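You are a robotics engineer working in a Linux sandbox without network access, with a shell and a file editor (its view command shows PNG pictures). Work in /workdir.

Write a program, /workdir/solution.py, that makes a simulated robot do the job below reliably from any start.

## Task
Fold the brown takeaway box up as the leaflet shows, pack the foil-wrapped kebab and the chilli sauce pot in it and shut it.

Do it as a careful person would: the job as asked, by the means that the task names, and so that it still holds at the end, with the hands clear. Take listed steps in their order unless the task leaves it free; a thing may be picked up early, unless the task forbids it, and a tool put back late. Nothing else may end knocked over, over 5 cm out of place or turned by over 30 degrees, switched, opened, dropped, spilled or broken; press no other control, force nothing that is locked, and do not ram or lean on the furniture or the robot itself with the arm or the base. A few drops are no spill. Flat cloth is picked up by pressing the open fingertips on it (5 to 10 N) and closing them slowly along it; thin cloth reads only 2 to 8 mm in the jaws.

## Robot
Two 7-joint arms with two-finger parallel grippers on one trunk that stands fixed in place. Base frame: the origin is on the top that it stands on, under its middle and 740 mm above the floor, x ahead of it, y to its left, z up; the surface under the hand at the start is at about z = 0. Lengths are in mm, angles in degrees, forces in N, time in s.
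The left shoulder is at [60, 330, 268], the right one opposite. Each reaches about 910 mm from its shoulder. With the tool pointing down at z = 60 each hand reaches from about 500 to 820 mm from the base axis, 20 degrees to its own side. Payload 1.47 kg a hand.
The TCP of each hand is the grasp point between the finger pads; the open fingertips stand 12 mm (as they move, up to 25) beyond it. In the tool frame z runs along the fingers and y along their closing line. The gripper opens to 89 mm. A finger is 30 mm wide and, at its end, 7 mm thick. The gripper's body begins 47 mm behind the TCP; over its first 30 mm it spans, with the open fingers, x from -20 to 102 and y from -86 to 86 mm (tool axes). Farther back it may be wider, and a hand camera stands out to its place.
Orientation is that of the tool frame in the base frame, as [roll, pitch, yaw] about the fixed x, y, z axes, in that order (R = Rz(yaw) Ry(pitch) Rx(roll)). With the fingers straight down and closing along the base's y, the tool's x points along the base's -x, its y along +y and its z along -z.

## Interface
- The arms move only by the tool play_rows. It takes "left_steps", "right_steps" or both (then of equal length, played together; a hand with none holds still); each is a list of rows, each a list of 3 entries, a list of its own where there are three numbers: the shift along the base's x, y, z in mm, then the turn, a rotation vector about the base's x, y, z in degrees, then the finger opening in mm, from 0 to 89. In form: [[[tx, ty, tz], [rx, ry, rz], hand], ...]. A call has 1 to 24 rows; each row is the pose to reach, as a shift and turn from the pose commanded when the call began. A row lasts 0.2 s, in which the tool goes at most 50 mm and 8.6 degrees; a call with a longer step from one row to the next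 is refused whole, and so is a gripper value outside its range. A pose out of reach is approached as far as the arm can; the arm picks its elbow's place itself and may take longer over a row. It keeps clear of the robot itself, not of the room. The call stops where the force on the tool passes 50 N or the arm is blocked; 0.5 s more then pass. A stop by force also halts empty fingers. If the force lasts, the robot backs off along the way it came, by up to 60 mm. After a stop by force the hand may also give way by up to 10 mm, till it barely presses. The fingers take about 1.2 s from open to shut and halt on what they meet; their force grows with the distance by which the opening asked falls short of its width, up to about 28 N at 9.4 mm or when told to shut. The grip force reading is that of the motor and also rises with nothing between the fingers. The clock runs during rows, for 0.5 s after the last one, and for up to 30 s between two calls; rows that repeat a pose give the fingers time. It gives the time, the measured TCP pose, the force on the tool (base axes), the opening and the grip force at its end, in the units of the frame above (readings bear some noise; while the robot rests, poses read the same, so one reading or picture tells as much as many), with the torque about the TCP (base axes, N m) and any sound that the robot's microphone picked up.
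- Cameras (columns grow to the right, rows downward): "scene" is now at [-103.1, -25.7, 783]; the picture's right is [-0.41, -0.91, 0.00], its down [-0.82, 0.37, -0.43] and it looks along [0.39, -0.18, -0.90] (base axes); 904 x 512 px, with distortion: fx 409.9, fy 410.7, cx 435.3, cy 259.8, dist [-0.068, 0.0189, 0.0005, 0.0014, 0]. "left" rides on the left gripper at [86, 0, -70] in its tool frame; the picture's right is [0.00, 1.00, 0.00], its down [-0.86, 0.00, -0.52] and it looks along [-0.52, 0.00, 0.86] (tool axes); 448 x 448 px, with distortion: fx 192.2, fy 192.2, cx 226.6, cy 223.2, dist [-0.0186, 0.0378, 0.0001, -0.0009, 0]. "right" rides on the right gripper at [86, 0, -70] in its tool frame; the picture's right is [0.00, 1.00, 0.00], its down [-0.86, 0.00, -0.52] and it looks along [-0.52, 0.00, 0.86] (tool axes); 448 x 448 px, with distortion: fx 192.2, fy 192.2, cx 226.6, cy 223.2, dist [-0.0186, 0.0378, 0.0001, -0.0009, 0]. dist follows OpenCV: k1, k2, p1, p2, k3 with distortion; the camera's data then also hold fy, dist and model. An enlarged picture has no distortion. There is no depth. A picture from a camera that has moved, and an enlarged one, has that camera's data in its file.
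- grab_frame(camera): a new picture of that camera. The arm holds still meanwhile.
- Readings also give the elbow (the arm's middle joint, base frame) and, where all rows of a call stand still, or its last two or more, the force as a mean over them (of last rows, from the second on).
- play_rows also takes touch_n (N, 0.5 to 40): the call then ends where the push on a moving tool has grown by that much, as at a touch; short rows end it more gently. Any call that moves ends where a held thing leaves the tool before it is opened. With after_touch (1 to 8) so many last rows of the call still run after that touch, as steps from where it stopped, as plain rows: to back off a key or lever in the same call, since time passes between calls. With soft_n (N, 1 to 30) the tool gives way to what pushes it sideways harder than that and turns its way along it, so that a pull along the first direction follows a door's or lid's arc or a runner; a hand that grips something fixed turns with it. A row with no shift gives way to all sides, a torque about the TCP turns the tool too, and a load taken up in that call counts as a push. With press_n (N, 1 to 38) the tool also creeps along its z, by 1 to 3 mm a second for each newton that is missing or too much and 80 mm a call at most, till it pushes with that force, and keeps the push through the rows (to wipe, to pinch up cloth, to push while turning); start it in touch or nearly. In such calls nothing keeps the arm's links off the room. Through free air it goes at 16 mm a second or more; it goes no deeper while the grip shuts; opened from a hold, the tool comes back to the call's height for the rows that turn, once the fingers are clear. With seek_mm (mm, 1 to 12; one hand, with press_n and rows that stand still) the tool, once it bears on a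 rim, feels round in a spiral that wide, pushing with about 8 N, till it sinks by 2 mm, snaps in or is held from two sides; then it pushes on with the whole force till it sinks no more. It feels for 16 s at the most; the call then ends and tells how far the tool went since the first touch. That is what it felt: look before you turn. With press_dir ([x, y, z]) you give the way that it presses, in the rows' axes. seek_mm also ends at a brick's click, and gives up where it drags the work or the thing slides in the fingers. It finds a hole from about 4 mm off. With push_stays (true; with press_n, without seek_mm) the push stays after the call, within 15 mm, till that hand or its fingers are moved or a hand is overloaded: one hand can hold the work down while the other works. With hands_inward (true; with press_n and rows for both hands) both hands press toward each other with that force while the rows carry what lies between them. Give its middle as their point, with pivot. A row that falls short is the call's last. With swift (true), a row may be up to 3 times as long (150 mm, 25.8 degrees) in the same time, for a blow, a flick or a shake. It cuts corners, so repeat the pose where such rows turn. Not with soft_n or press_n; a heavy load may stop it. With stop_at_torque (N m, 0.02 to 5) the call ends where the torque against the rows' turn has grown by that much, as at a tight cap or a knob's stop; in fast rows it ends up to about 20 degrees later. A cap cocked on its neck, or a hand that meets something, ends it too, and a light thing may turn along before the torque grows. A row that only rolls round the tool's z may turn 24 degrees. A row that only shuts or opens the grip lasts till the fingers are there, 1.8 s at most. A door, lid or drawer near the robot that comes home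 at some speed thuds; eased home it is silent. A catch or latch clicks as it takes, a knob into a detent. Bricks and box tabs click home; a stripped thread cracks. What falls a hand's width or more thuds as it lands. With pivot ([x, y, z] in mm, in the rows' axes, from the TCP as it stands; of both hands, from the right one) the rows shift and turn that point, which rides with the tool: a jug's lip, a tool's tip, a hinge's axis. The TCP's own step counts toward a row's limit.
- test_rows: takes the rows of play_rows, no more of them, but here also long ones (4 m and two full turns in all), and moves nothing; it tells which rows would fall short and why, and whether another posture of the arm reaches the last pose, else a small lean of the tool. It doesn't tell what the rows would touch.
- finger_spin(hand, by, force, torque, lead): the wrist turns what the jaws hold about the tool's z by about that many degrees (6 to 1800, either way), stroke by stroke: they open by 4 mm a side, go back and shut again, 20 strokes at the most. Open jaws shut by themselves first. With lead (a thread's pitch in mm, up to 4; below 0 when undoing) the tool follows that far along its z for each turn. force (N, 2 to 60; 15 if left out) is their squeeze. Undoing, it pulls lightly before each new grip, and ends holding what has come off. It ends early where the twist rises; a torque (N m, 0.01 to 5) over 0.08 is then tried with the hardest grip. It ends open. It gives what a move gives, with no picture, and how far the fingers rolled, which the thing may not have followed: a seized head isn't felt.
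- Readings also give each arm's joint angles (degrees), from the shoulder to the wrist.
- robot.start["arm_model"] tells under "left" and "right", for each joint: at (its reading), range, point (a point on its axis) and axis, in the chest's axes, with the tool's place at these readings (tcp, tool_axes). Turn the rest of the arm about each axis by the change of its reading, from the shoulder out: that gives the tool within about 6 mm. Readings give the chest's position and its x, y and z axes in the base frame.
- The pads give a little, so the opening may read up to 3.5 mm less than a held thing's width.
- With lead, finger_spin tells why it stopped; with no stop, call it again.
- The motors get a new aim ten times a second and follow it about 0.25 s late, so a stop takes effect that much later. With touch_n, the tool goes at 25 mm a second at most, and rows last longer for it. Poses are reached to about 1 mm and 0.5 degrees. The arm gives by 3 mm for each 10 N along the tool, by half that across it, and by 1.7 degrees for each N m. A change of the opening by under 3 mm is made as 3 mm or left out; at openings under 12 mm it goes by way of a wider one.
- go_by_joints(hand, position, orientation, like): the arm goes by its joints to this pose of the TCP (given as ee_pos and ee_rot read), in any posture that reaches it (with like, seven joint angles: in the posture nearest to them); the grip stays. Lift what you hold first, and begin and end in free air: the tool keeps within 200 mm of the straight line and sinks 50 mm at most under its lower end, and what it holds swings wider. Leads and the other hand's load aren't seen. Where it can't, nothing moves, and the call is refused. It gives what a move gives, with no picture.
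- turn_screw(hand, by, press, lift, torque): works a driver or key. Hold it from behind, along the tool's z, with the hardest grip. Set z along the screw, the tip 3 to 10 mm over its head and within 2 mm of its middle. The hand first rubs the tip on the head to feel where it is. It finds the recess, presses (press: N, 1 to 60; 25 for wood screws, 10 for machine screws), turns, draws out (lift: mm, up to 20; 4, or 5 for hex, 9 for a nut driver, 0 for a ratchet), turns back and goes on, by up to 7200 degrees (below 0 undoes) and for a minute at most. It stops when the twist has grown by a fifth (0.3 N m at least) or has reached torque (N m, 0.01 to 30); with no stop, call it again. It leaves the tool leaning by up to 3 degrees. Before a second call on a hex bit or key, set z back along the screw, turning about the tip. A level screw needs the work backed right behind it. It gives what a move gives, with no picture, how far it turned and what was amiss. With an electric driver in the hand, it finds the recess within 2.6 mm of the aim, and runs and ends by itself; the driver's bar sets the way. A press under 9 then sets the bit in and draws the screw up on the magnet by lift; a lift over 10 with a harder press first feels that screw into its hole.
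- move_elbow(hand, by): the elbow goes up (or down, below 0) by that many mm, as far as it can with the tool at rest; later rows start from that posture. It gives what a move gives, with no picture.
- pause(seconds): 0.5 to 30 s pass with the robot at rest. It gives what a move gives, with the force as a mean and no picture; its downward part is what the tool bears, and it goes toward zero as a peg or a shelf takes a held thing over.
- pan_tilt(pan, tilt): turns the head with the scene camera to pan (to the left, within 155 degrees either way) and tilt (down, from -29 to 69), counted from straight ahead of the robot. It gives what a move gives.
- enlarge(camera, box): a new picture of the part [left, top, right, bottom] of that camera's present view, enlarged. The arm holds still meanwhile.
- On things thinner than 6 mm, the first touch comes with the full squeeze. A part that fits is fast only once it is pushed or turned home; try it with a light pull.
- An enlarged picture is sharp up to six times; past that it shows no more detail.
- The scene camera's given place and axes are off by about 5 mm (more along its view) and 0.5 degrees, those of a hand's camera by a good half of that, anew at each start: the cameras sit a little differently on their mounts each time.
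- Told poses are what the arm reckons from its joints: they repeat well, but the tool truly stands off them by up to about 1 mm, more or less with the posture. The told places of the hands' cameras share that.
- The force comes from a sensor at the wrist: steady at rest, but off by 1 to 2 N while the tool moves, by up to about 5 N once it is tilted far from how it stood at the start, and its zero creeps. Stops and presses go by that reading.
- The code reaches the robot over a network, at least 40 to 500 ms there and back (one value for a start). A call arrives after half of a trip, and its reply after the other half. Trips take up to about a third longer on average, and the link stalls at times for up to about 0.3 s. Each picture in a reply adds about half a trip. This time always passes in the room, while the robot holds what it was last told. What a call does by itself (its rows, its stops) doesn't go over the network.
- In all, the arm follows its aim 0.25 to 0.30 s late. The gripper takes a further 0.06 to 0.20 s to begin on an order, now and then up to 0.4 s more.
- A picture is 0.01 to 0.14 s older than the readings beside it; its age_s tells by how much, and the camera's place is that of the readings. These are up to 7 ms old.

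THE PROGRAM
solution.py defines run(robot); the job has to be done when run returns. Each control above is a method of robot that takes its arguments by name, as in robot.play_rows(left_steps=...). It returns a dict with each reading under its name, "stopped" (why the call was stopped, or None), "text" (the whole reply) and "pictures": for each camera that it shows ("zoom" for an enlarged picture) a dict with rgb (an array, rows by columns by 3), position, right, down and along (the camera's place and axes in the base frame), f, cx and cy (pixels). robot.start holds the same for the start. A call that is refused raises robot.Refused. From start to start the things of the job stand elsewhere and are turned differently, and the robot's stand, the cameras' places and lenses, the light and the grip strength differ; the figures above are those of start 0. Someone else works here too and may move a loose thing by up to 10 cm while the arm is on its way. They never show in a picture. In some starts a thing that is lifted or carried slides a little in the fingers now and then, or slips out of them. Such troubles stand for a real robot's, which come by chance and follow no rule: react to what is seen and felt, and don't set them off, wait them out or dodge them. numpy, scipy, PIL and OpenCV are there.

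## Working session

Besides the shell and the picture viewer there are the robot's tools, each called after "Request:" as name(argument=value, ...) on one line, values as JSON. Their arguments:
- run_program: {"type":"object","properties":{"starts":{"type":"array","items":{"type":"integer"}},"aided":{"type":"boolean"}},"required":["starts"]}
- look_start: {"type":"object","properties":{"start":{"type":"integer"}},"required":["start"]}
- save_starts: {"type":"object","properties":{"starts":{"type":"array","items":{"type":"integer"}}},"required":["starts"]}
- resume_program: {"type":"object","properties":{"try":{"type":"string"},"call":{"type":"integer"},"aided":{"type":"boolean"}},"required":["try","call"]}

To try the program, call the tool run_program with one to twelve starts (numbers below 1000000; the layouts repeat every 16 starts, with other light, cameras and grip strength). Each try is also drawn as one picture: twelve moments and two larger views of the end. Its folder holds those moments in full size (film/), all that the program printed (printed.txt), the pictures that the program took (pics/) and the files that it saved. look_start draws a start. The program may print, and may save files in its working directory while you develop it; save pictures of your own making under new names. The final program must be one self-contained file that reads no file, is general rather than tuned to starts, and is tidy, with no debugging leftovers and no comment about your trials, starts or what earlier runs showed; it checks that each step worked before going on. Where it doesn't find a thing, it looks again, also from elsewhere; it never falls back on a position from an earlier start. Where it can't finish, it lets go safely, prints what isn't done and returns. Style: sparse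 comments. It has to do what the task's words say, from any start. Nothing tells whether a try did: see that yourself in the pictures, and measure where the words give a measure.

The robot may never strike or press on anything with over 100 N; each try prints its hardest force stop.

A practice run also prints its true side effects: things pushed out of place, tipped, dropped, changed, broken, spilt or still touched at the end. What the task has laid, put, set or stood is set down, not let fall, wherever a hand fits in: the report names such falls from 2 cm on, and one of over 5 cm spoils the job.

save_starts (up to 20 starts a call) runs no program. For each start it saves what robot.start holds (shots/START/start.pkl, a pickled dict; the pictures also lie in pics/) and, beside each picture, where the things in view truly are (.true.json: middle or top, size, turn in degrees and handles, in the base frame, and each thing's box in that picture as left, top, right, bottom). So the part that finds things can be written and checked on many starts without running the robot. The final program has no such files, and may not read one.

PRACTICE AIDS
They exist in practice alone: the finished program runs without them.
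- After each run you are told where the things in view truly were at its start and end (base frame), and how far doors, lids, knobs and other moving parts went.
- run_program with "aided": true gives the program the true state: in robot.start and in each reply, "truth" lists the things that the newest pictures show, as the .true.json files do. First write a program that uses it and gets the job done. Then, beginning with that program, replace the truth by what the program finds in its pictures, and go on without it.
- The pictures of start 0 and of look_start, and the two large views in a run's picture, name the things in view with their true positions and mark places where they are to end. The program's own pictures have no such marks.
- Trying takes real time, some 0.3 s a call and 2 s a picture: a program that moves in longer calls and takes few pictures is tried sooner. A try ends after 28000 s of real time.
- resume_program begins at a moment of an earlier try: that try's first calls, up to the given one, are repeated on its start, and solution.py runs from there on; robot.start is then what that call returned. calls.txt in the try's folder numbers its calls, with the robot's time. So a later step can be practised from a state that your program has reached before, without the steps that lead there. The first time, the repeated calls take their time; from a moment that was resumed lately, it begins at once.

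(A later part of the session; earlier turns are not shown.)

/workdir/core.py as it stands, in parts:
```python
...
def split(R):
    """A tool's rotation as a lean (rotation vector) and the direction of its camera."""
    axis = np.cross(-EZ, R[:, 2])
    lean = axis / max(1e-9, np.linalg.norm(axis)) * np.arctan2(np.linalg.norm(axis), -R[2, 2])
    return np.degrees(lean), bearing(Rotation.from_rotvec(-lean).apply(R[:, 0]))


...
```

Request:
run_program(starts=[49,50,51,52,60,63], aided=false)

```text
start 49: the program ran to its end; ended at 375 s after 171 calls; force stops 0; side effects: none; picture: runs/074_start49/film.png
truly, at the start (base frame, mm): brown takeaway box middle [207.0, 136.0, 1.0], turned 91.0 degrees; foil-wrapped kebab middle [280.0, -190.0, 15.0], turned 116.0 degrees; brown takeaway box inside top [203.0, 136.0, 2.0], turned 91.0 degrees; chilli sauce pot middle [213.0, 473.0, 14.0], turned -95.0 degrees; brown takeaway box front wall middle [300.0, 139.0, 1.0], turned to 0.0 degrees (shut 90.0, open 0.0); brown takeaway box left front ear middle [302.0, 12.0, 1.0], turned to -0.0 degrees (shut 90.0, open 0.0); pickle pot middle [85.0, 490.0, 14.0], turned 90.0 degrees; brown takeaway box right front ear middle [295.0, 266.0, 1.0], turned to -0.0 degrees (shut 90.0, open 0.0); brown takeaway box left outer wall middle [210.0, 6.0, 1.0], turned to 0.0 degrees (shut 90.0, open 0.0); brown takeaway box left wall top middle [211.0, -27.0, 1.0], turned to 0.0 degrees (shut 90.0, open 0.0); brown takeaway box left inner wall middle [212.0, -59.0, 1.0], turned to 0.0 degrees (shut 90.0, open 0.0); garlic sauce pot middle [285.0, 490.0, 14.0], turned 90.0 degrees; brown takeaway box right outer wall middle [203.0, 267.0, 1.0], turned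 to 0.0 degrees (shut 90.0, open 0.0); brown takeaway box right wall top middle [203.0, 300.0, 1.0], turned to 0.0 degrees (shut 90.0, open 0.0); brown takeaway box left back ear middle [118.0, 7.0, 1.0], turned to 0.0 degrees (shut 90.0, open 0.0); brown takeaway box back wall middle [113.0, 134.0, 1.0], turned to -0.0 degrees (shut 90.0, open 0.0)
truly, at the end (base frame, mm): brown takeaway box middle [207.0, 136.0, 1.0], turned 91.0 degrees; foil-wrapped kebab middle [280.0, -190.0, 15.0], turned 116.0 degrees; brown takeaway box inside top [203.0, 136.0, 2.0], turned 91.0 degrees; chilli sauce pot middle [213.0, 473.0, 14.0], turned -95.0 degrees; brown takeaway box right front ear middle [295.0, 266.0, 1.0], turned to -0.0 degrees (shut 90.0, open 0.0); garlic sauce pot middle [285.0, 490.0, 14.0], turned 90.0 degrees; brown takeaway box right inner wall middle [202.0, 332.0, 1.0], turned to 0.0 degrees (shut 90.0, open 0.0); brown takeaway box right wall top middle [203.0, 300.0, 1.0], turned to 0.0 degrees (shut 90.0, open 0.0); brown takeaway box right outer wall middle [203.0, 267.0, 1.0], turned to 0.0 degrees (shut 90.0, open 0.0); brown takeaway box front wall middle [300.0, 139.0, 1.0], turned to 0.0 degrees (shut 90.0, open 0.0); brown takeaway box right back ear middle [112.0, 261.0, 1.0], turned to 0.0 degrees (shut 90.0, open 0.0); pickle pot middle [85.0, 490.0, 14.0], turned 90.0 degrees
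truly, parts that move: brown takeaway box front wall turns from 90 (shut) to 0 (open) degrees: 0 at the start, 0 to 0 on the way, 0 at the end; brown takeaway box left front ear turns from 90 (shut) to 0 (open) degrees: -0 at the start, -0 to -0 on the way, -0 at the end; brown takeaway box right front ear turns from 90 (shut) to 0 (open) degrees: -0 at the start, -0 to -0 on the way, -0 at the end; brown takeaway box left outer wall turns from 90 (shut) to 0 (open) degrees: 0 at the start, 0 to 0 on the way, 0 at the end; brown takeaway box left wall top turns from 90 (shut) to 0 (open) degrees: 0 at the start, 0 to 0 on the way, 0 at the end; brown takeaway box left inner wall turns from 90 (shut) to 0 (open) degrees: 0 at the start, 0 to 0 on the way, 0 at the end; brown takeaway box right outer wall turns from 90 (shut) to 0 (open) degrees: 0 at the start, 0 to 0 on the way, 0 at the end; brown takeaway box right wall top turns from 90 (shut) to 0 (open) degrees: 0 at the start, 0 to 0 on the way, 0 at the end
While lifting the front wall: the kebab was not found.
While lifting the front wall: the kebab was not found.
While lifting the front wall: the kebab was not found.
Not done: lifting the front wall, turning the blank round, creasing the front wall, raising the back wall, folding the first ears in, folding the other ears in, locking the first side wall, locking the other side wall, packing the kebab, packing the chilli sauce, folding the lid's first wing, folding the lid's other wing, folding the tuck flap, shutting the lid.

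start 50: the program ran to its end; ended at 896 s after 340 calls; force stops 0; side effects: none; picture: runs/074_start50/film.png
truly, at the start (base frame, mm): brown takeaway box middle [210.0, 133.0, 1.0], turned 110.0 degrees; foil-wrapped kebab middle [185.0, -164.0, 15.0], turned 165.0 degrees; brown takeaway box inside top [207.0, 132.0, 2.0], turned 110.0 degrees; chilli sauce pot middle [166.0, 462.0, 14.0], turned 50.0 degrees; brown takeaway box left front ear middle [340.0, 45.0, 1.0], turned to -0.0 degrees (shut 90.0, open 0.0); pickle pot middle [85.0, 490.0, 14.0], turned 90.0 degrees; brown takeaway box front wall middle [298.0, 164.0, 1.0], turned to 0.0 degrees (shut 90.0, open 0.0); brown takeaway box left outer wall middle [254.0, 10.0, 1.0], turned to 0.0 degrees (shut 90.0, open 0.0); brown takeaway box left wall top middle [265.0, -21.0, 1.0], turned to 0.0 degrees (shut 90.0, open 0.0); brown takeaway box left inner wall middle [276.0, -51.0, 1.0], turned to 0.0 degrees (shut 90.0, open 0.0); garlic sauce pot middle [285.0, 490.0, 14.0], turned 90.0 degrees; brown takeaway box right front ear middle [254.0, 283.0, 1.0], turned to -0.0 degrees (shut 90.0, open 0.0); brown takeaway box left back ear middle [166.0, -17.0, 1.0], turned to 0.0 degrees (shut 90.0, open 0.0); brown takeaway box back wall middle [122.0, 102.0, 1.0], turned to -0.0 degrees (shut 90.0, open 0.0); brown takeaway box right inner wall middle [145.0, 317.0, 1.0], turned to 0.0 degrees (shut 90.0, open 0.0); brown takeaway box right outer wall middle [166.0, 256.0, 1.0], turned to 0.0 degrees (shut 90.0, open 0.0)
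truly, at the end (base frame, mm): garlic sauce pot middle [285.0, 490.0, 14.0], turned 90.0 degrees; brown takeaway box right wall top middle [294.0, -97.0, 61.0], turned to 89.0 degrees (shut 90.0, open 0.0); brown takeaway box left wall top middle [297.0, 101.0, 61.0], turned to 87.6 degrees (shut 90.0, open 0.0); brown takeaway box right outer wall middle [294.0, -99.0, 31.0], turned to 89.6 degrees (shut 90.0, open 0.0); brown takeaway box right lid wing middle [292.0, -89.0, 36.0], turned to 93.3 degrees (shut 90.0, open 0.0); brown takeaway box right inner wall middle [294.0, -94.0, 32.0], turned to 90.4 degrees (shut 90.0, open 0.0); brown takeaway box left outer wall middle [297.0, 103.0, 31.0], turned to 89.6 degrees (shut 90.0, open 0.0); brown takeaway box left lid wing middle [295.0, 93.0, 36.0], turned to 92.7 degrees (shut 90.0, open 0.0); brown takeaway box left inner wall middle [297.0, 98.0, 32.0], turned to 91.7 degrees (shut 90.0, open 0.0); brown takeaway box right front ear middle [258.0, -96.0, 30.0], turned to 89.6 degrees (shut 90.0, open 0.0); brown takeaway box left front ear middle [262.0, 101.0, 30.0], turned to 89.6 degrees (shut 90.0, open 0.0); brown takeaway box lid middle [295.0, 2.0, 59.0], turned to 90.8 degrees (shut 90.0, open 0.0); pickle pot middle [85.0, 490.0, 14.0], turned 90.0 degrees; brown takeaway box back wall middle [358.0, 1.0, 31.0], turned to 91.0 degrees (shut 90.0, open 0.0)
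truly, parts that move: brown takeaway box left front ear turns from 90 (shut) to 0 (open) degrees: -0 at the start, -22 to 152.2 on the way, 89.6 at the end; brown takeaway box front wall turns from 90 (shut) to 0 (open) degrees: 0 at the start, 0 to 149.9 on the way, 89.4 at the end; brown takeaway box left outer wall turns from 90 (shut) to 0 (open) degrees: 0 at the start, 0 to 90.4 on the way, 89.6 at the end; brown takeaway box left wall top turns from 90 (shut) to 0 (open) degrees: 0 at the start, 0 to 103.3 on the way, 87.6 at the end; brown takeaway box left inner wall turns from 90 (shut) to 0 (open) degrees: 0 at the start, 0 to 105.7 on the way, 91.7 at the end; brown takeaway box right front ear turns from 90 (shut) to 0 (open) degrees: -0 at the start, -22 to 152.1 on the way, 89.6 at the end; brown takeaway box left back ear turns from 90 (shut) to 0 (open) degrees: 0 at the start, -27.6 to 152.2 on the way, 89.6 at the end; brown takeaway box back wall turns from 90 (shut) to 0 (open) degrees: -0 at the start, -1.1 to 152.2 on the way, 91 at the end

start 51: the program ran to its end; ended at 862 s after 343 calls; force stops 0; side effects: none; picture: runs/074_start51/film.png
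truly, at the start (base frame, mm): brown takeaway box middle [223.0, 172.0, 1.0], turned 103.0 degrees; foil-wrapped kebab middle [234.0, -106.0, 15.0], turned -3.0 degrees; brown takeaway box inside top [219.0, 171.0, 2.0], turned 103.0 degrees; chilli sauce pot middle [191.0, 482.0, 14.0], turned 54.0 degrees; brown takeaway box left front ear middle [342.0, 70.0, 1.0], turned to -0.0 degrees (shut 90.0, open 0.0); brown takeaway box left inner wall middle [268.0, -18.0, 1.0], turned to 0.0 degrees (shut 90.0, open 0.0); brown takeaway box left wall top middle [261.0, 13.0, 1.0], turned to 0.0 degrees (shut 90.0, open 0.0); brown takeaway box left outer wall middle [253.0, 44.0, 1.0], turned to 0.0 degrees (shut 90.0, open 0.0); brown takeaway box front wall middle [314.0, 193.0, 1.0], turned to 0.0 degrees (shut 90.0, open 0.0); pickle pot middle [85.0, 490.0, 14.0], turned 90.0 degrees; brown takeaway box left back ear middle [163.0, 27.0, 1.0], turned to 0.0 degrees (shut 90.0, open 0.0); garlic sauce pot middle [285.0, 490.0, 14.0], turned 90.0 degrees; brown takeaway box right front ear middle [284.0, 316.0, 1.0], turned to -0.0 degrees (shut 90.0, open 0.0); brown takeaway box right inner wall middle [178.0, 362.0, 1.0], turned to 0.0 degrees (shut 90.0, open 0.0); brown takeaway box back wall middle [132.0, 150.0, 1.0], turned to -0.0 degrees (shut 90.0, open 0.0)
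truly, at the end (base frame, mm): brown takeaway box middle [296.0, 2.0, 1.0], turned -90.0 degrees; garlic sauce pot middle [285.0, 490.0, 14.0], turned 90.0 degrees; brown takeaway box right wall top middle [296.0, -97.0, 61.0], turned to 88.7 degrees (shut 90.0, open 0.0); brown takeaway box left wall top middle [297.0, 101.0, 61.0], turned to 88.5 degrees (shut 90.0, open 0.0); brown takeaway box right outer wall middle [296.0, -99.0, 31.0], turned to 89.6 degrees (shut 90.0, open 0.0); brown takeaway box left outer wall middle [297.0, 103.0, 31.0], turned to 89.6 degrees (shut 90.0, open 0.0); brown takeaway box right inner wall middle [296.0, -94.0, 32.0], turned to 90.6 degrees (shut 90.0, open 0.0); brown takeaway box right lid wing middle [295.0, -89.0, 36.0], turned to 94.7 degrees (shut 90.0, open 0.0); brown takeaway box left lid wing middle [295.0, 93.0, 36.0], turned to 92.4 degrees (shut 90.0, open 0.0); brown takeaway box left inner wall middle [297.0, 98.0, 32.0], turned to 90.9 degrees (shut 90.0, open 0.0); brown takeaway box right front ear middle [261.0, -97.0, 30.0], turned to 89.6 degrees (shut 90.0, open 0.0); brown takeaway box left front ear middle [261.0, 100.0, 30.0], turned to 89.7 degrees (shut 90.0, open 0.0); brown takeaway box lid middle [297.0, 2.0, 59.0], turned to 90.9 degrees (shut 90.0, open 0.0); pickle pot middle [85.0, 490.0, 14.0], turned 90.0 degrees
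truly, parts that move: brown takeaway box left front ear turns from 90 (shut) to 0 (open) degrees: -0 at the start, -19.9 to 154.7 on the way, 89.7 at the end; brown takeaway box left inner wall turns from 90 (shut) to 0 (open) degrees: 0 at the start, 0 to 105.4 on the way, 90.9 at the end; brown takeaway box left wall top turns from 90 (shut) to 0 (open) degrees: 0 at the start, 0 to 103.1 on the way, 88.5 at the end; brown takeaway box left outer wall turns from 90 (shut) to 0 (open) degrees: 0 at the start, 0 to 90.4 on the way, 89.6 at the end; brown takeaway box front wall turns from 90 (shut) to 0 (open) degrees: 0 at the start, 0 to 149.2 on the way, 89.4 at the end; brown takeaway box left back ear turns from 90 (shut) to 0 (open) degrees: 0 at the start, -27.6 to 152.3 on the way, 89.6 at the end; brown takeaway box right front ear turns from 90 (shut) to 0 (open) degrees: -0 at the start, -19.9 to 150.8 on the way, 89.6 at the end; brown takeaway box right inner wall turns from 90 (shut) to 0 (open) degrees: 0 at the start, 0 to 105.7 on the way, 90.6 at the end

start 52: the program ran to its end; ended at 821 s after 370 calls; force stops 0; side effects: none; picture: runs/074_start52/film.png
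truly, at the start (base frame, mm): brown takeaway box middle [233.0, 170.0, 1.0], turned 65.0 degrees; foil-wrapped kebab middle [200.0, -164.0, 15.0], turned 83.0 degrees; brown takeaway box inside top [229.0, 171.0, 2.0], turned 65.0 degrees; chilli sauce pot middle [187.0, 456.0, 14.0], turned 82.0 degrees; brown takeaway box front wall middle [317.0, 130.0, 1.0], turned to 0.0 degrees (shut 90.0, open 0.0); brown takeaway box left front ear middle [263.0, 16.0, 1.0], turned to -0.0 degrees (shut 90.0, open 0.0); pickle pot middle [85.0, 490.0, 14.0], turned 90.0 degrees; brown takeaway box right front ear middle [370.0, 246.0, 1.0], turned to -0.0 degrees (shut 90.0, open 0.0); brown takeaway box left outer wall middle [177.0, 51.0, 1.0], turned to 0.0 degrees (shut 90.0, open 0.0); brown takeaway box left wall top middle [164.0, 22.0, 1.0], turned to 0.0 degrees (shut 90.0, open 0.0); brown takeaway box right outer wall middle [288.0, 288.0, 1.0], turned to 0.0 degrees (shut 90.0, open 0.0); brown takeaway box left inner wall middle [150.0, -7.0, 1.0], turned to 0.0 degrees (shut 90.0, open 0.0); brown takeaway box right wall top middle [302.0, 318.0, 1.0], turned to 0.0 degrees (shut 90.0, open 0.0); garlic sauce pot middle [285.0, 490.0, 14.0], turned 90.0 degrees; brown takeaway box back wall middle [148.0, 209.0, 1.0], turned to -0.0 degrees (shut 90.0, open 0.0); brown takeaway box right inner wall middle [315.0, 347.0, 1.0], turned to 0.0 degrees (shut 90.0, open 0.0)
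truly, at the end (base frame, mm): brown takeaway box middle [297.0, 2.0, 1.0], turned -90.0 degrees; garlic sauce pot middle [285.0, 490.0, 14.0], turned 90.0 degrees; brown takeaway box right wall top middle [296.0, -97.0, 61.0], turned to 88.6 degrees (shut 90.0, open 0.0); brown takeaway box left wall top middle [297.0, 101.0, 61.0], turned to 88.6 degrees (shut 90.0, open 0.0); brown takeaway box right outer wall middle [296.0, -99.0, 31.0], turned to 89.6 degrees (shut 90.0, open 0.0); brown takeaway box left outer wall middle [297.0, 103.0, 31.0], turned to 89.6 degrees (shut 90.0, open 0.0); brown takeaway box right lid wing middle [295.0, -89.0, 36.0], turned to 92.8 degrees (shut 90.0, open 0.0); brown takeaway box right inner wall middle [296.0, -94.0, 32.0], turned to 90.7 degrees (shut 90.0, open 0.0); brown takeaway box left lid wing middle [296.0, 93.0, 36.0], turned to 93.9 degrees (shut 90.0, open 0.0); brown takeaway box left inner wall middle [297.0, 98.0, 32.0], turned to 90.7 degrees (shut 90.0, open 0.0); brown takeaway box right front ear middle [261.0, -96.0, 30.0], turned to 89.6 degrees (shut 90.0, open 0.0); brown takeaway box left front ear middle [262.0, 101.0, 30.0], turned to 89.6 degrees (shut 90.0, open 0.0); brown takeaway box lid middle [297.0, 2.0, 59.0], turned to 90.9 degrees (shut 90.0, open 0.0); pickle pot middle [85.0, 490.0, 14.0], turned 90.0 degrees; brown takeaway box back wall middle [360.0, 2.0, 31.0], turned to 91.0 degrees (shut 90.0, open 0.0)
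truly, parts that move: brown takeaway box front wall turns from 90 (shut) to 0 (open) degrees: 0 at the start, 0 to 150.8 on the way, 89.4 at the end; brown takeaway box left front ear turns from 90 (shut) to 0 (open) degrees: -0 at the start, -24.7 to 152.6 on the way, 89.6 at the end; brown takeaway box right front ear turns from 90 (shut) to 0 (open) degrees: -0 at the start, -24.7 to 154.5 on the way, 89.6 at the end; brown takeaway box left outer wall turns from 90 (shut) to 0 (open) degrees: 0 at the start, -0.1 to 90.4 on the way, 89.6 at the end; brown takeaway box left wall top turns from 90 (shut) to 0 (open) degrees: 0 at the start, 0 to 103.2 on the way, 88.6 at the end; brown takeaway box right outer wall turns from 90 (shut) to 0 (open) degrees: 0 at the start, -2.6 to 90.4 on the way, 89.6 at the end; brown takeaway box left inner wall turns from 90 (shut) to 0 (open) degrees: 0 at the start, -0.1 to 105.4 on the way, 90.7 at the end; brown takeaway box right wall top turns from 90 (shut) to 0 (open) degrees: 0 at the start, -0.3 to 100.4 on the way, 88.6 at the end
While lifting the front wall: the fingers missed the front wall.

start 60: the program ran to its end; ended at 760 s after 319 calls; force stops 0; side effects: none; picture: runs/074_start60/film.png
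truly, at the start (base frame, mm): brown takeaway box middle [203.0, -92.0, 1.0], turned 62.0 degrees; foil-wrapped kebab middle [189.0, -533.0, 15.0], turned 73.0 degrees; brown takeaway box inside top [200.0, -90.0, 2.0], turned 62.0 degrees; chilli sauce pot middle [164.0, 214.0, 14.0], turned -69.0 degrees; brown takeaway box right front ear middle [345.0, -24.0, 1.0], turned to -0.0 degrees (shut 90.0, open 0.0); brown takeaway box right wall top middle [281.0, 52.0, 1.0], turned to 0.0 degrees (shut 90.0, open 0.0); brown takeaway box right inner wall middle [296.0, 80.0, 1.0], turned to 0.0 degrees (shut 90.0, open 0.0); brown takeaway box right outer wall middle [266.0, 23.0, 1.0], turned to 0.0 degrees (shut 90.0, open 0.0); brown takeaway box front wall middle [285.0, -136.0, 1.0], turned to 0.0 degrees (shut 90.0, open 0.0); garlic sauce pot middle [285.0, 190.0, 14.0], turned 90.0 degrees; tea strainer middle [15.0, -965.0, 22.0], turned 90.0 degrees; brown takeaway box right back ear middle [183.0, 63.0, 1.0], turned to 0.0 degrees (shut 90.0, open 0.0); brown takeaway box left front ear middle [224.0, -247.0, 1.0], turned to -0.0 degrees (shut 90.0, open 0.0); brown takeaway box back wall middle [121.0, -48.0, 1.0], turned to -0.0 degrees (shut 90.0, open 0.0); green teapot middle [125.0, -1040.0, 32.0], turned 100.0 degrees
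truly, at the end (base frame, mm): brown takeaway box middle [298.0, -26.0, 1.0], turned -89.0 degrees; brown takeaway box right wall top middle [300.0, -125.0, 61.0], turned to 87.9 degrees (shut 90.0, open 0.0); garlic sauce pot middle [285.0, 190.0, 14.0], turned 90.0 degrees; brown takeaway box right outer wall middle [300.0, -127.0, 31.0], turned to 89.6 degrees (shut 90.0, open 0.0); brown takeaway box right lid wing middle [298.0, -118.0, 36.0], turned to 92.6 degrees (shut 90.0, open 0.0); brown takeaway box right inner wall middle [300.0, -122.0, 32.0], turned to 91.4 degrees (shut 90.0, open 0.0); brown takeaway box right front ear middle [264.0, -126.0, 30.0], turned to 89.6 degrees (shut 90.0, open 0.0); brown takeaway box left wall top middle [296.0, 72.0, 61.0], turned to 87.9 degrees (shut 90.0, open 0.0); brown takeaway box left outer wall middle [295.0, 75.0, 31.0], turned to 89.6 degrees (shut 90.0, open 0.0); brown takeaway box left inner wall middle [296.0, 70.0, 32.0], turned to 91.4 degrees (shut 90.0, open 0.0); brown takeaway box left lid wing middle [294.0, 65.0, 36.0], turned to 93.8 degrees (shut 90.0, open 0.0); brown takeaway box left front ear middle [260.0, 72.0, 30.0], turned to 89.6 degrees (shut 90.0, open 0.0); brown takeaway box lid middle [298.0, -26.0, 59.0], turned to 91.0 degrees (shut 90.0, open 0.0); brown takeaway box back wall middle [361.0, -25.0, 31.0], turned to 90.9 degrees (shut 90.0, open 0.0); pickle pot middle [85.0, 190.0, 14.0], turned 90.0 degrees; brown takeaway box front wall middle [234.0, -28.0, 31.0], turned to 89.4 degrees (shut 90.0, open 0.0)
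truly, parts that move: brown takeaway box right front ear turns from 90 (shut) to 0 (open) degrees: -0 at the start, -20.7 to 149.9 on the way, 89.6 at the end; brown takeaway box right wall top turns from 90 (shut) to 0 (open) degrees: 0 at the start, 0 to 103.3 on the way, 87.9 at the end; brown takeaway box right inner wall turns from 90 (shut) to 0 (open) degrees: 0 at the start, 0 to 105.1 on the way, 91.4 at the end; brown takeaway box right outer wall turns from 90 (shut) to 0 (open) degrees: 0 at the start, 0 to 90.4 on the way, 89.6 at the end; brown takeaway box front wall turns from 90 (shut) to 0 (open) degrees: 0 at the start, 0 to 149.5 on the way, 89.4 at the end; brown takeaway box right back ear turns from 90 (shut) to 0 (open) degrees: 0 at the start, -27.6 to 152.9 on the way, 89.6 at the end; brown takeaway box left front ear turns from 90 (shut) to 0 (open) degrees: -0 at the start, -20.7 to 151.2 on the way, 89.6 at the end; brown takeaway box back wall turns from 90 (shut) to 0 (open) degrees: -0 at the start, -1.2 to 152.1 on the way, 90.9 at the end

start 63: the program ran to its end; ended at 807 s after 337 calls; force stops 0; side effects: none; picture: runs/074_start63/film.png
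truly, at the start (base frame, mm): brown takeaway box middle [184.0, 177.0, 1.0], turned 98.0 degrees; foil-wrapped kebab middle [247.0, -222.0, 15.0], turned 56.0 degrees; brown takeaway box inside top [180.0, 176.0, 2.0], turned 98.0 degrees; chilli sauce pot middle [235.0, 566.0, 14.0], turned -114.0 degrees; brown takeaway box left front ear middle [292.0, 63.0, 1.0], turned to -0.0 degrees (shut 90.0, open 0.0); pickle pot middle [35.0, 440.0, 14.0], turned 90.0 degrees; garlic sauce pot middle [235.0, 440.0, 14.0], turned 90.0 degrees; brown takeaway box front wall middle [276.0, 189.0, 1.0], turned to 0.0 degrees (shut 90.0, open 0.0); brown takeaway box left inner wall middle [210.0, -17.0, 1.0], turned to 0.0 degrees (shut 90.0, open 0.0); brown takeaway box left wall top middle [206.0, 15.0, 1.0], turned to 0.0 degrees (shut 90.0, open 0.0); brown takeaway box left outer wall middle [201.0, 47.0, 1.0], turned to 0.0 degrees (shut 90.0, open 0.0); brown takeaway box right inner wall middle [158.0, 370.0, 1.0], turned to 0.0 degrees (shut 90.0, open 0.0)
truly, at the end (base frame, mm): brown takeaway box middle [281.0, 2.0, 1.0], turned -90.0 degrees; garlic sauce pot middle [235.0, 440.0, 14.0], turned 90.0 degrees; brown takeaway box right wall top middle [280.0, -97.0, 61.0], turned to 89.5 degrees (shut 90.0, open 0.0); brown takeaway box left wall top middle [282.0, 101.0, 61.0], turned to 88.5 degrees (shut 90.0, open 0.0); brown takeaway box right outer wall middle [280.0, -99.0, 31.0], turned to 89.6 degrees (shut 90.0, open 0.0); brown takeaway box right lid wing middle [279.0, -89.0, 36.0], turned to 93.3 degrees (shut 90.0, open 0.0); brown takeaway box right inner wall middle [280.0, -94.0, 32.0], turned to 89.8 degrees (shut 90.0, open 0.0); brown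 takeaway box left outer wall middle [282.0, 103.0, 31.0], turned to 89.6 degrees (shut 90.0, open 0.0); brown takeaway box left lid wing middle [280.0, 93.0, 36.0], turned to 93.8 degrees (shut 90.0, open 0.0); brown takeaway box left inner wall middle [282.0, 98.0, 32.0], turned to 90.8 degrees (shut 90.0, open 0.0); brown takeaway box right front ear middle [245.0, -97.0, 30.0], turned to 89.6 degrees (shut 90.0, open 0.0); brown takeaway box left front ear middle [246.0, 101.0, 30.0], turned to 89.6 degrees (shut 90.0, open 0.0); brown takeaway box lid middle [281.0, 2.0, 59.0], turned to 91.1 degrees (shut 90.0, open 0.0); brown takeaway box back wall middle [344.0, 1.0, 31.0], turned to 90.7 degrees (shut 90.0, open 0.0)
truly, parts that move: brown takeaway box left front ear turns from 90 (shut) to 0 (open) degrees: -0 at the start, -20.9 to 154 on the way, 89.6 at the end; brown takeaway box front wall turns from 90 (shut) to 0 (open) degrees: 0 at the start, 0 to 149.5 on the way, 89.4 at the end; brown takeaway box left inner wall turns from 90 (shut) to 0 (open) degrees: 0 at the start, 0 to 104.9 on the way, 90.8 at the end; brown takeaway box left wall top turns from 90 (shut) to 0 (open) degrees: 0 at the start, 0 to 103.3 on the way, 88.5 at the end; brown takeaway box left outer wall turns from 90 (shut) to 0 (open) degrees: 0 at the start, 0 to 90.4 on the way, 89.6 at the end; brown takeaway box right inner wall turns from 90 (shut) to 0 (open) degrees: 0 at the start, 0 to 104.9 on the way, 89.8 at the end; brown takeaway box right front ear turns from 90 (shut) to 0 (open) degrees: -0 at the start, -20.9 to 154.5 on the way, 89.6 at the end; brown takeaway box right outer wall turns from 90 (shut) to 0 (open) degrees: 0 at the start, -2.6 to 90.4 on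 the way, 89.6 at the end
```

```bash
cd /workdir; cat vision.py
```

```text
EAR = [(3, 0), (57, 0), (57, 33), (42.5, 58.5), (7, 58.5), (3, 55)]
WING = [(2, 0), (6, 12), (16, 26), (31, 39), (52, 50), (75, 51.5), (101, 51.5), (119, 0)]
TUCK_FLAP = [(0, -89), (38, -88), (50, -81), (55, -70), (55, 70), (50, 81), (38, 88), (0, 89)]
INNER_WALL = [(0, -61), (58.5, -58), (58.5, 58), (0, 61)]


def panels(folds):
    """The corners of each panel in the box's frame, given the angles of its creases."""
    def across(side, angle):
        return np.array([side * cos(angle), 0, sin(angle)])

    def along(t, angle):
        return np.array([0, t * cos(angle), sin(angle)])

    def sheet(origin, u, v, outline):
        return origin + np.array(outline, float) @ np.array([u, v])

    def strip(length, half):
        return [(0, -half), (length, -half), (length, half), (0, half)]

    def flap(origin, side, angle, t, fold, outline):
        return sheet(origin, across(side, angle), t * EY * cos(fold) + across(side, angle + 90) * sin(fold), outline)

    front, back = folds.get("front", 0), folds.get("back", 0)
    lid = back + folds.get("lid", 0)
    front_foot, back_foot = np.array([HALF_X, 0, 1]), np.array([-HALF_X, 0, 1])
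    hinge = back_foot + WALL * across(-1, back)
    parts = {"base": sheet(back_foot, EX, EY, strip(2 * HALF_X, HALF_Y)),
             "front": sheet(front_foot, across(1, front), EY, strip(WALL - 0.5, 98.5)),
             "back": sheet(back_foot, across(-1, back), EY, strip(WALL, 98.5)),
             "lid": sheet(hinge, across(-1, lid), EY, strip(LID, 93)),
             "tuck": sheet(hinge + LID * across(-1, lid), across(-1, lid + folds.get("tuck", 0)), EY, TUCK_FLAP)}
    for t in (-1, 1):
        parts["front ear", t] = flap(front_foot + t * 98.5 * EY, 1, front, t, folds.get(("front ear", t), 0), EAR)
        parts["back ear", t] = flap(back_foot + t * 98.5 * EY, -1, back, t, folds.get(("back ear", t), 0), EAR)
        parts["wing", t] = flap(hinge + t * 93 * EY, -1, lid, t, folds.get(("wing", t), 0), WING)
        side, foot = folds.get(("side", t), 0), np.array([0, t * HALF_Y, 1])
        parts["side", t] = sheet(foot, along(t, side), EX, strip(WALL + 0.5, 64))
        top, rolled = foot + (WALL + 0.5) * along(t, side), folds.get(("inner", t), 0)
        parts["top", t] = sheet(top, along(t, side + rolled), EX, strip(4.5, 61))
        parts["inner", t] = sheet(top + 4.5 * along(t, side + rolled), along(t, side + 2 * rolled), EX, INNER_WALL)
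    return parts


def settled(folds):
    """The panels whose places the folds tell exactly: those that lie flat or are locked."""
    ends = [t for t in (-1, 1) if folds.get(("side", t), 0) % 90 == 0]
    names = ["base", *product(("side", "top", "inner"), ends)]
    if not folds.get("back"):
        names += ["back", "lid", "tuck"] + [(name, t) for name in ("back ear", "wing") for t in (-1, 1)]
    if not folds.get("front"):
        names += ["front", ("front ear", -1), ("front ear", 1)]
    elif 90 in (folds.get(("side", -1)), folds.get(("side", 1))):
        names += ["front", "back"]
    return names


def sample(image, uv):
    uv = np.asarray(uv, np.float32)
    if not uv.size:
        return np.zeros(uv.shape[:-1] + image.shape[2:], image.dtype)
    rows = uv.reshape(-1, uv.shape[-2], 2) if uv.ndim > 2 else uv[None]
    values = cv2.remap(image, rows[..., 0], rows[..., 1], cv2.INTER_LINEAR, borderValue=0)
    return values.reshape(uv.shape[:-1] + image.shape[2:])


def blur(image, sigma):
    return cv2.GaussianBlur(image, (0, 0), sigma)


def disc(radius):
    return cv2.getStructuringElement(cv2.MORPH_ELLIPSE, (2 * int(radius) + 1,) * 2)


def grid(x0, x1, y0, y1, step, z=0.0):
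    x, y = np.meshgrid(np.arange(x0, x1, step), np.arange(y0, y1, step), indexing="ij")
    return np.dstack([x, y, np.full(x.shape, z)]).astype(float)


class View:
    """A picture, white-balanced on the table, and the camera that took it."""

    def __init__(self, camera, shot, mount, links, cast=None):
        self.camera, self.shot, self.mount, self.links = camera, shot, mount, links
        self.focal, self.centre = np.array([[shot["f"], shot.get("fy", shot["f"])], [shot["cx"], shot["cy"]]], float)
        self.distortion = np.array(shot.get("dist", np.zeros(5)), float)
        rgb = shot["rgb"].astype(np.float32) + 1
        if cast is None:
            seen = sample(blur(rgb, 1), self.project(grid(120, 320, -430, 430, 8))).reshape(-1, 3)
            seen = seen[(seen[:, 1] > 40) & (np.abs(seen[:, 0] - seen[:, 2]) < 0.28 * seen[:, 1])]
            white = np.median(seen[seen[:, 1] >= np.percentile(seen[:, 1], 40)], axis=0)
        else:
            seen = blur(rgb, 1)[::3, ::3].reshape(-1, 3) / cast
            off = np.ptp(seen, axis=1) / seen[:, 1] + (seen[:, 1] < 70)
            white = cast * np.percentile(seen[off <= max(0.06, np.percentile(off, 3)), 1], 65)
        self.cast, self.rgb = white / white[1], np.float32(rgb / white)
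        self.tint = self.rgb @ np.float32([1, -1.3, 0.3])
        self.card = np.clip(blur(self.tint, 1.2) / blur(self.rgb[..., 1], 1.2) / 0.105, 0, 1.3)
        clear = (blur(self.rgb.max(-1), 1.5) > np.where(self.card > 0.9, 0.14, 0.27)).astype(np.uint8)
        if camera != "scene":
            clear[int(shot["cy"] + 0.7 * shot["f"]):] = 0
        self.clear = cv2.erode(clear, disc(4), borderValue=0)

    def place(self, mount=None):
        mount = self.mount if mount is None else mount
        axes = np.array([self.shot["right"], self.shot["down"], self.shot["along"]], float)
        turn = Rotation.from_rotvec(np.radians(mount[3:])).as_matrix()
        return self.shot["position"] + mount[:3] @ axes, turn.T @ axes

    def project(self, points, mount=None):
        position, axes = self.place(mount)
        x, y, z = np.moveaxis((np.asarray(points, float) - position) @ axes.T, -1, 0)
        x, y = np.clip(x / np.maximum(z, 1), -3, 3), np.clip(y / np.maximum(z, 1), -3, 3)
        k1, k2, p1, p2, k3 = self.distortion
        r2 = x * x + y * y
        scale = 1 + r2 * (k1 + r2 * (k2 + r2 * k3))
        x, y = x * scale + 2 * p1 * x * y + p2 * (r2 + 2 * x * x), y * scale + p1 * (r2 + 2 * y * y) + 2 * p2 * x * y
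        return np.stack([x, y], -1) * self.focal + self.centre

    def ground(self, uv, z=0.0):
        """The points at height z that these pixels show."""
        position, axes = self.place()
        xy = cv2.undistortPoints((np.reshape(uv, (-1, 1, 2)) - self.centre) / self.focal, np.eye(3), self.distortion)
        rays = xy[:, 0] @ axes[:2] + axes[2]
        return position + rays * (z - position[2]) / rays[:, 2:]

    def pixels_per_mm(self, point):
        position, axes = self.place()
        return self.shot["f"] / max(100, (point - position) @ axes[2])

    def shows(self, points):
        """Which points are in the picture, not seen too flatly and not behind the robot."""
        position, uv = self.place()[0], self.project(points)
        rays = points - position
        seen = (sample(self.clear, uv) > 0) & (np.hypot(rays[..., 0], rays[..., 1]) < -1.5 * rays[..., 2])
        rays /= np.linalg.norm(rays, axis=-1, keepdims=True)
        for centre, radius in self.links:
            to = centre - position
            if np.linalg.norm(to) > 150:
                seen &= rays @ to < np.sqrt(to @ to - radius ** 2)
        return seen

    def silhouette(self, f, polygons):
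        mask = np.zeros(self.card.shape, np.uint8)
        for corners in polygons:
            cv2.fillPoly(mask, [np.round(self.project(f.world(corners)) * 16).astype(np.int32)], 1, shift=4)
        return mask

    def outline(self, f, folds):
        """Points of the settled panels on the box's silhouette, and the outward normals there in the picture."""
        parts, sure, points, tangents = panels(folds), settled(folds), [], []
        for name in sure:
            for a, b in zip(parts[name], np.roll(parts[name], -1, 0)):
                length = np.linalg.norm(b - a)
                steps = np.arange(4, length - 3, 4)
                points += [a + (b - a) * s / length for s in steps]
                tangents += [(b - a) / length] * len(steps)
        points = np.array(points)
        uv, scale = self.project(f.world(points)), self.pixels_per_mm(f.origin)
        normals = (self.project(f.world(points + tangents)) - uv) @ [[0, 1], [-1, 0]]
        normals /= np.linalg.norm(normals, axis=1, keepdims=True) + 1e-9
        loose = self.silhouette(f, [corners for name, corners in parts.items() if name not in sure])
        mask = self.silhouette(f, parts.values()) | cv2.dilate(loose, disc(4 * scale))
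        depths = (2, 3 + 2 * scale, 3 + 5 * scale)
        covered = [sum(sample(mask, uv + way * depth * normals) for depth in depths) for way in (1, -1)]
        normals[covered[0] > covered[1]] *= -1
        keep = (np.minimum(*covered) == 0) & (np.maximum(*covered) == 3)
        return points[keep], normals[keep]

    def edges(self, f, folds, reach):
        """Where the card's edge is seen, within so many mm of the outline."""
        points, normals = self.outline(f, folds)
        uv = self.project(f.world(points))
        span = int(reach * self.pixels_per_mm(f.origin)) + 5
        offsets = np.arange(-span, span + 1)
        lines = uv[:, None] + offsets[:, None] * normals[:, None]
        card = sample(self.card, lines)
        drop = np.minimum(card[:, :-8], card[:, 2:-6]).clip(0, 1) - np.maximum(card[:, 8:], card[:, 6:-2])
        best = np.argmax(drop - 0.1 * np.abs(offsets[4:-4]) / span, axis=1)
        lines = uv[:, None] + (offsets[4 + best, None] + np.arange(-5, 6))[..., None] * normals[:, None]
        beside = normals[:, None] @ [[0, 1], [-1, 0]]
        tint = np.mean([sample(self.tint, lines + k * beside) for k in range(-2, 3)], axis=0)
        inside, outside = tint[:, :3].mean(1, keepdims=True), tint[:, -3:].mean(1, keepdims=True)
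        shift = ((tint[:, 2:-2] - outside) / np.maximum(inside - outside, 1e-3)).sum(1) - 3.5
        found = lines[:, 5] + shift[:, None] * normals
        in_picture = ((found > 6) & (found < np.array(self.card.shape[::-1]) - 7)).all(1)
        keep = (drop.max(1) > 0.4) & (np.abs(shift) < 3) & in_picture
        return points[keep], normals[keep], found[keep]


def search(view, folds, guess, headings):
    """The rough pose at which the box's outline best parts card from the rest."""
    step, half = 4, 340
    seen = sample((view.card > 0.6).astype(np.float32), view.project(grid(-300, 800, -800, 800, step)))
    best, pose = -np.inf, guess
    for heading in headings:
        f = Frame(*guess.origin[:2], heading)
        points, normals = view.outline(f, folds)
        uv, template = view.project(f.world(points)), np.zeros((2 * half // step + 1,) * 2, np.float32)
        for depth in (-10, -5, 5, 10):
            spots = view.ground(uv + depth * view.pixels_per_mm(f.origin) * normals) - f.origin
            cells = np.clip(np.round((spots[:, :2] + half) / step).astype(int), 0, len(template) - 1)
            np.add.at(template, tuple(cells.T), -np.sign(depth))
        score = cv2.matchTemplate(seen, blur(template, 0.7), cv2.TM_CCORR)
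        i, j = np.unravel_index(np.argmax(score), score.shape)
        if score[i, j] > best:
            best, pose = score[i, j], Frame(i * step - 300 + half, j * step - 800 + half, heading)
    return pose


def fit(views, f, folds, calibrate=False):
    """The box's pose from its edges in these views, and the share of its visible outline that agrees with it.
    To calibrate is to correct the mounts of their cameras as well."""
    cameras = {view.camera: view.mount for view in views} if calibrate else {}
    play = [[5, 5, 7, 0.5, 0.5, 0.5] if camera == "scene" else [3, 3, 4, 0.3, 0.3, 0.3] for camera in cameras]
    spread = np.r_[30, 30, 30, [0.7] * len(views), np.ravel(play)]
    start = np.r_[f.origin[:2], f.heading]
    x = np.r_[start, np.zeros(len(views)), np.ravel(list(cameras.values()))]

    def mounts(x):
        return dict(zip(cameras, x[3 + len(views):].reshape(-1, 6)))

    def misfit(x):
        box, misses = Frame(*x[:3]), []
        for view, (points, normals, found), swell in zip(views, edges, x[3:]):
            uv = view.project(box.world(points), mounts(x).get(view.camera))
            misses.append(((uv - found) * normals).sum(1) + swell)
        return np.concatenate(misses)

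    for reach, slack in ((16, 4), (8, 1.5), (4, 1), (3, 1)):
        edges = [view.edges(Frame(*x[:3]), folds, reach) for view in views]
        if sum(len(points) for points, *_ in edges) < 15:
            return f, 0

        def cost(x):
            miss = misfit(x) / slack
            return np.r_[np.sign(miss) * np.sqrt(np.log1p(miss ** 2)), np.r_[x[:3] - start, x[3:]] / spread]

        x = least_squares(cost, x, method="lm").x
        for camera, mount in mounts(x).items():
            cameras[camera][:] = mount
    f = Frame(*x[:3])
    visible = sum(view.shows(f.world(view.outline(f, folds)[0])).sum() for view in views)
    shown = np.concatenate([view.shows(f.world(points)) for view, (points, *_) in zip(views, edges)])
    agrees = np.abs(misfit(x)) < 2
    return f, agrees.sum() / max(30, visible + (agrees & ~shown).sum())


def likeness(views, f, options):
    """How well each set of folds explains where the views show card, in square mm."""
    scores = np.zeros(len(options))
    for view in views:
        uv = np.stack(np.indices(view.card.shape)[::-1], -1)[::3, ::3]
        seen = view.shows(view.ground(uv).reshape(*uv.shape[:2], 3))
        weight = seen * (2 * view.card[::3, ::3].clip(0, 1) - 1) * (3 / view.pixels_per_mm(f.origin)) ** 2
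        scores += [(weight * view.silhouette(f, panels(folds).values())[::3, ::3]).sum() for folds in options]
    return scores


class Plan:
    """The table as one view shows it, seen from above at a given height."""
    STEP = 2.5

    def __init__(self, view, z, edge):
        self.points = grid(-40, edge - 4, -740, 740, self.STEP, z)
        uv, self.seen = view.project(self.points), view.shows(self.points)
        red, green, blue = np.moveaxis(blur(np.log(sample(view.rgb, uv) + 0.02), 0.7), -1, 0)
        self.light, self.cool = green, blue - red
        self.red = self.seen & (red - green > 0.45) & (green - blue < 0.5 * (red - green))
        self.green = self.seen & (green - red > 0.12) & (green - blue > 0.25)
        self.card = self.seen & (sample(view.card, uv) > 0.6) & (red - green < 0.4)
        self.pale = self.seen & (np.abs(red - green) < 0.09) & (np.abs(green - blue) < 0.13) & (green > -0.75)

    def peak(self, score):
        cell = np.unravel_index(np.argmax(score), score.shape)
        return score[cell], self.points[cell] * [1, 1, 0]


def table_edge(view):
    points = grid(220, 620, -400, 400, 2)
    uv = view.project(points)
    rgb = sample(view.rgb, uv)
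    solid = (sample(view.card, uv) > 0.6) | ((rgb.min(-1) > 0.6) & (np.ptp(rgb, axis=-1) < 0.1))
    share = blur(solid.astype(np.float32), 1).mean(1)
    drop = share[:-6] - share[6:]
    return points[np.argmax(drop) + 3, 0, 0] if drop.max() > 0.3 else None


def patch(yaw, u0, u1, v0, v1):
    i, j = np.mgrid[-36:37, -36:37] * Plan.STEP
    u, v = i * cos(yaw) + j * sin(yaw), j * cos(yaw) - i * sin(yaw)
    return np.clip(0.5 + np.minimum(np.minimum(u - u0, u1 - u), np.minimum(v - v0, v1 - v)) / Plan.STEP, 0, 1)


def mean_over(image, shape):
    return cv2.filter2D(image.astype(np.float32), -1, np.float32(shape / shape.sum()), borderType=cv2.BORDER_CONSTANT)


def find_kebab(view, edge, ruled_out=()):
    """The best match for a foil roll, by its outline and its lighter, bluer top: (score, middle, direction)."""
    plan = Plan(view, 21, edge)
    pale = cv2.erode(plan.pale.astype(np.uint8), disc(1)).astype(np.float32)
    sheen = plan.light + 5 * plan.cool
    slope = np.array(np.gradient(sheen)) * cv2.erode(pale, disc(1))
    sheen = pale * np.clip(sheen - blur(sheen * pale, 16) / (blur(pale, 16) + 1e-3), -0.3, 0.3)
    foreign = plan.seen & ~plan.pale & ~plan.card
    possible = np.all([np.linalg.norm((plan.points - at)[..., :2], axis=2) > 15 for at in ruled_out], axis=0)

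    def match(yaw):
        def both(image, *box):
            return np.array([mean_over(image, patch(yaw + way, *box)) for way in (0, 180)])

        along, across = (np.minimum(np.abs(slope[0] * cos(a) + slope[1] * sin(a)), 0.12) for a in (yaw, yaw + 90))
        top = mean_over(sheen, patch(yaw, -64, 64, -14, 14))
        top -= 0.7 * both(sheen, -60, 60, 17, 29).max(0) + 0.3 * both(sheen, 68, 80, -14, 14).mean(0)
        sides = (both(across, -55, 55, 12, 21) - both(across, -55, 55, 26, 38)).min(0)
        ends = (both(along, 62, 72, -12, 12) - both(along, 75, 87, -12, 12)).mean(0)
        on_table = possible & (mean_over(foreign, patch(yaw, -85, 85, -45, 45)) < 0.2)
        return *plan.peak(on_table * (top + 2 * sides + 2 * ends)), yaw

    yaw = max(map(match, range(0, 180, 10)), key=lambda found: found[0])[2]
    return max(map(match, range(yaw - 8, yaw + 9, 2)), key=lambda found: found[0])


def find_in_box(view, f, foil):
    """The middle and direction of the foil, or else of the red pot, if it shows within the box's rim."""
    points = f.world(grid(-62 + 6 * foil, 57, -92, 93, 2, 24))
    uv = view.project(points)
    red, green, _ = np.moveaxis(sample(view.rgb, uv), -1, 0)
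    mask = np.uint8((sample(view.card, uv) < 0.6) & view.shows(points) if foil else red > 1.8 * green + 0.03)
    mask = cv2.morphologyEx(mask if foil else cv2.morphologyEx(mask, cv2.MORPH_CLOSE, disc(3)), cv2.MORPH_OPEN, disc(3))
    points = points[mask > 0] * [1, 1, 0]
    if (450 < len(points) < 1700) if foil else (200 < len(points) < 800):
        return points.mean(0), bearing(np.linalg.eigh(np.cov(points[:, :2].T))[1][:, 1])


def find_pots(view, edge):
    """The sauce pots in view: (colour, middle)."""
    plan, pots = Plan(view, POT_HEIGHT - 1, edge), []
    for colour, mask in (("red", plan.red), ("green", plan.green)):
        count, labels = cv2.connectedComponents(cv2.morphologyEx(mask.astype(np.uint8), cv2.MORPH_CLOSE, disc(3)))
        for blob in (labels == i for i in range(1, count)):
            rim = (cv2.dilate(blob.astype(np.uint8), disc(5)) > 0) & ~blob
            stands_free = plan.seen[rim].mean() > 0.85 and (plan.pale | plan.card)[rim].mean() > 0.4
            if stands_free and 800 < blob.sum() * Plan.STEP ** 2 < 3600:
                points = plan.points[blob] * [1, 1, 0]
                away = Frame(0, 0, bearing(points.mean(0) - view.place()[0]))
                low, high = np.percentile(away.local(points), (1, 99), axis=0)
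                pots.append((colour, away.at(high[0] - POT_RADIUS + 2.5, (low[1] + high[1]) / 2, 0)))
    cells = np.stack(np.indices(plan.seen.shape)[::-1], -1)
    ways = np.array([(cos(a), sin(a)) for a in range(0, 360, 15)]) / Plan.STEP
    lid, around = plan.light * plan.pale - ~plan.pale, plan.light * plan.seen
    steps = [sample(lid, cells + 19 * way) - sample(around, cells + 27 * way) for way in ways]
    score, middle = plan.peak(np.sort(steps, axis=0)[1:5].mean(0))
    return pots + [("white", middle)] * int(score > 0.08)
```

```bash
cd /workdir && ls runs/074_start49/pics | grep png | head -24 | tr '\n' ' '; python3 - <<'E'
import cv2,numpy as np,glob
d='runs/074_start49/pics/'
ps=sorted(glob.glob(d+'*.png'))[3:15]
T=[]
for p in ps:
    im=cv2.imread(p);h,w=im.shape[:2];k=min(400/w,300/h);im=cv2.resize(im,None,fx=k,fy=k,interpolation=cv2.INTER_AREA);t=np.zeros((300,400,3),np.uint8);im=im[:300,:400];t[:im.shape[0],:im.shape[1]]=im;cv2.putText(t,p.split('/')[-1],(4,20),0,.6,(0,255,255),2);T.append(t)
cv2.imwrite('tmp/v.png',np.vstack([np.hstack(T[i:i+4]) for i in (0,4,8)]))
E
```

```text
000_left.png 000_right.png 000_scene.png 005_scene.png 006_zoom.png 007_left.png 008_right.png 012_left.png 013_right.png 016_scene.png 017_scene.png 018_zoom.png 019_left.png 020_right.png 028_right.png 032_scene.png 033_left.png 034_right.png 040_right.png 043_scene.png 044_left.png 045_right.png 049_left.png 050_scene.png 
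```

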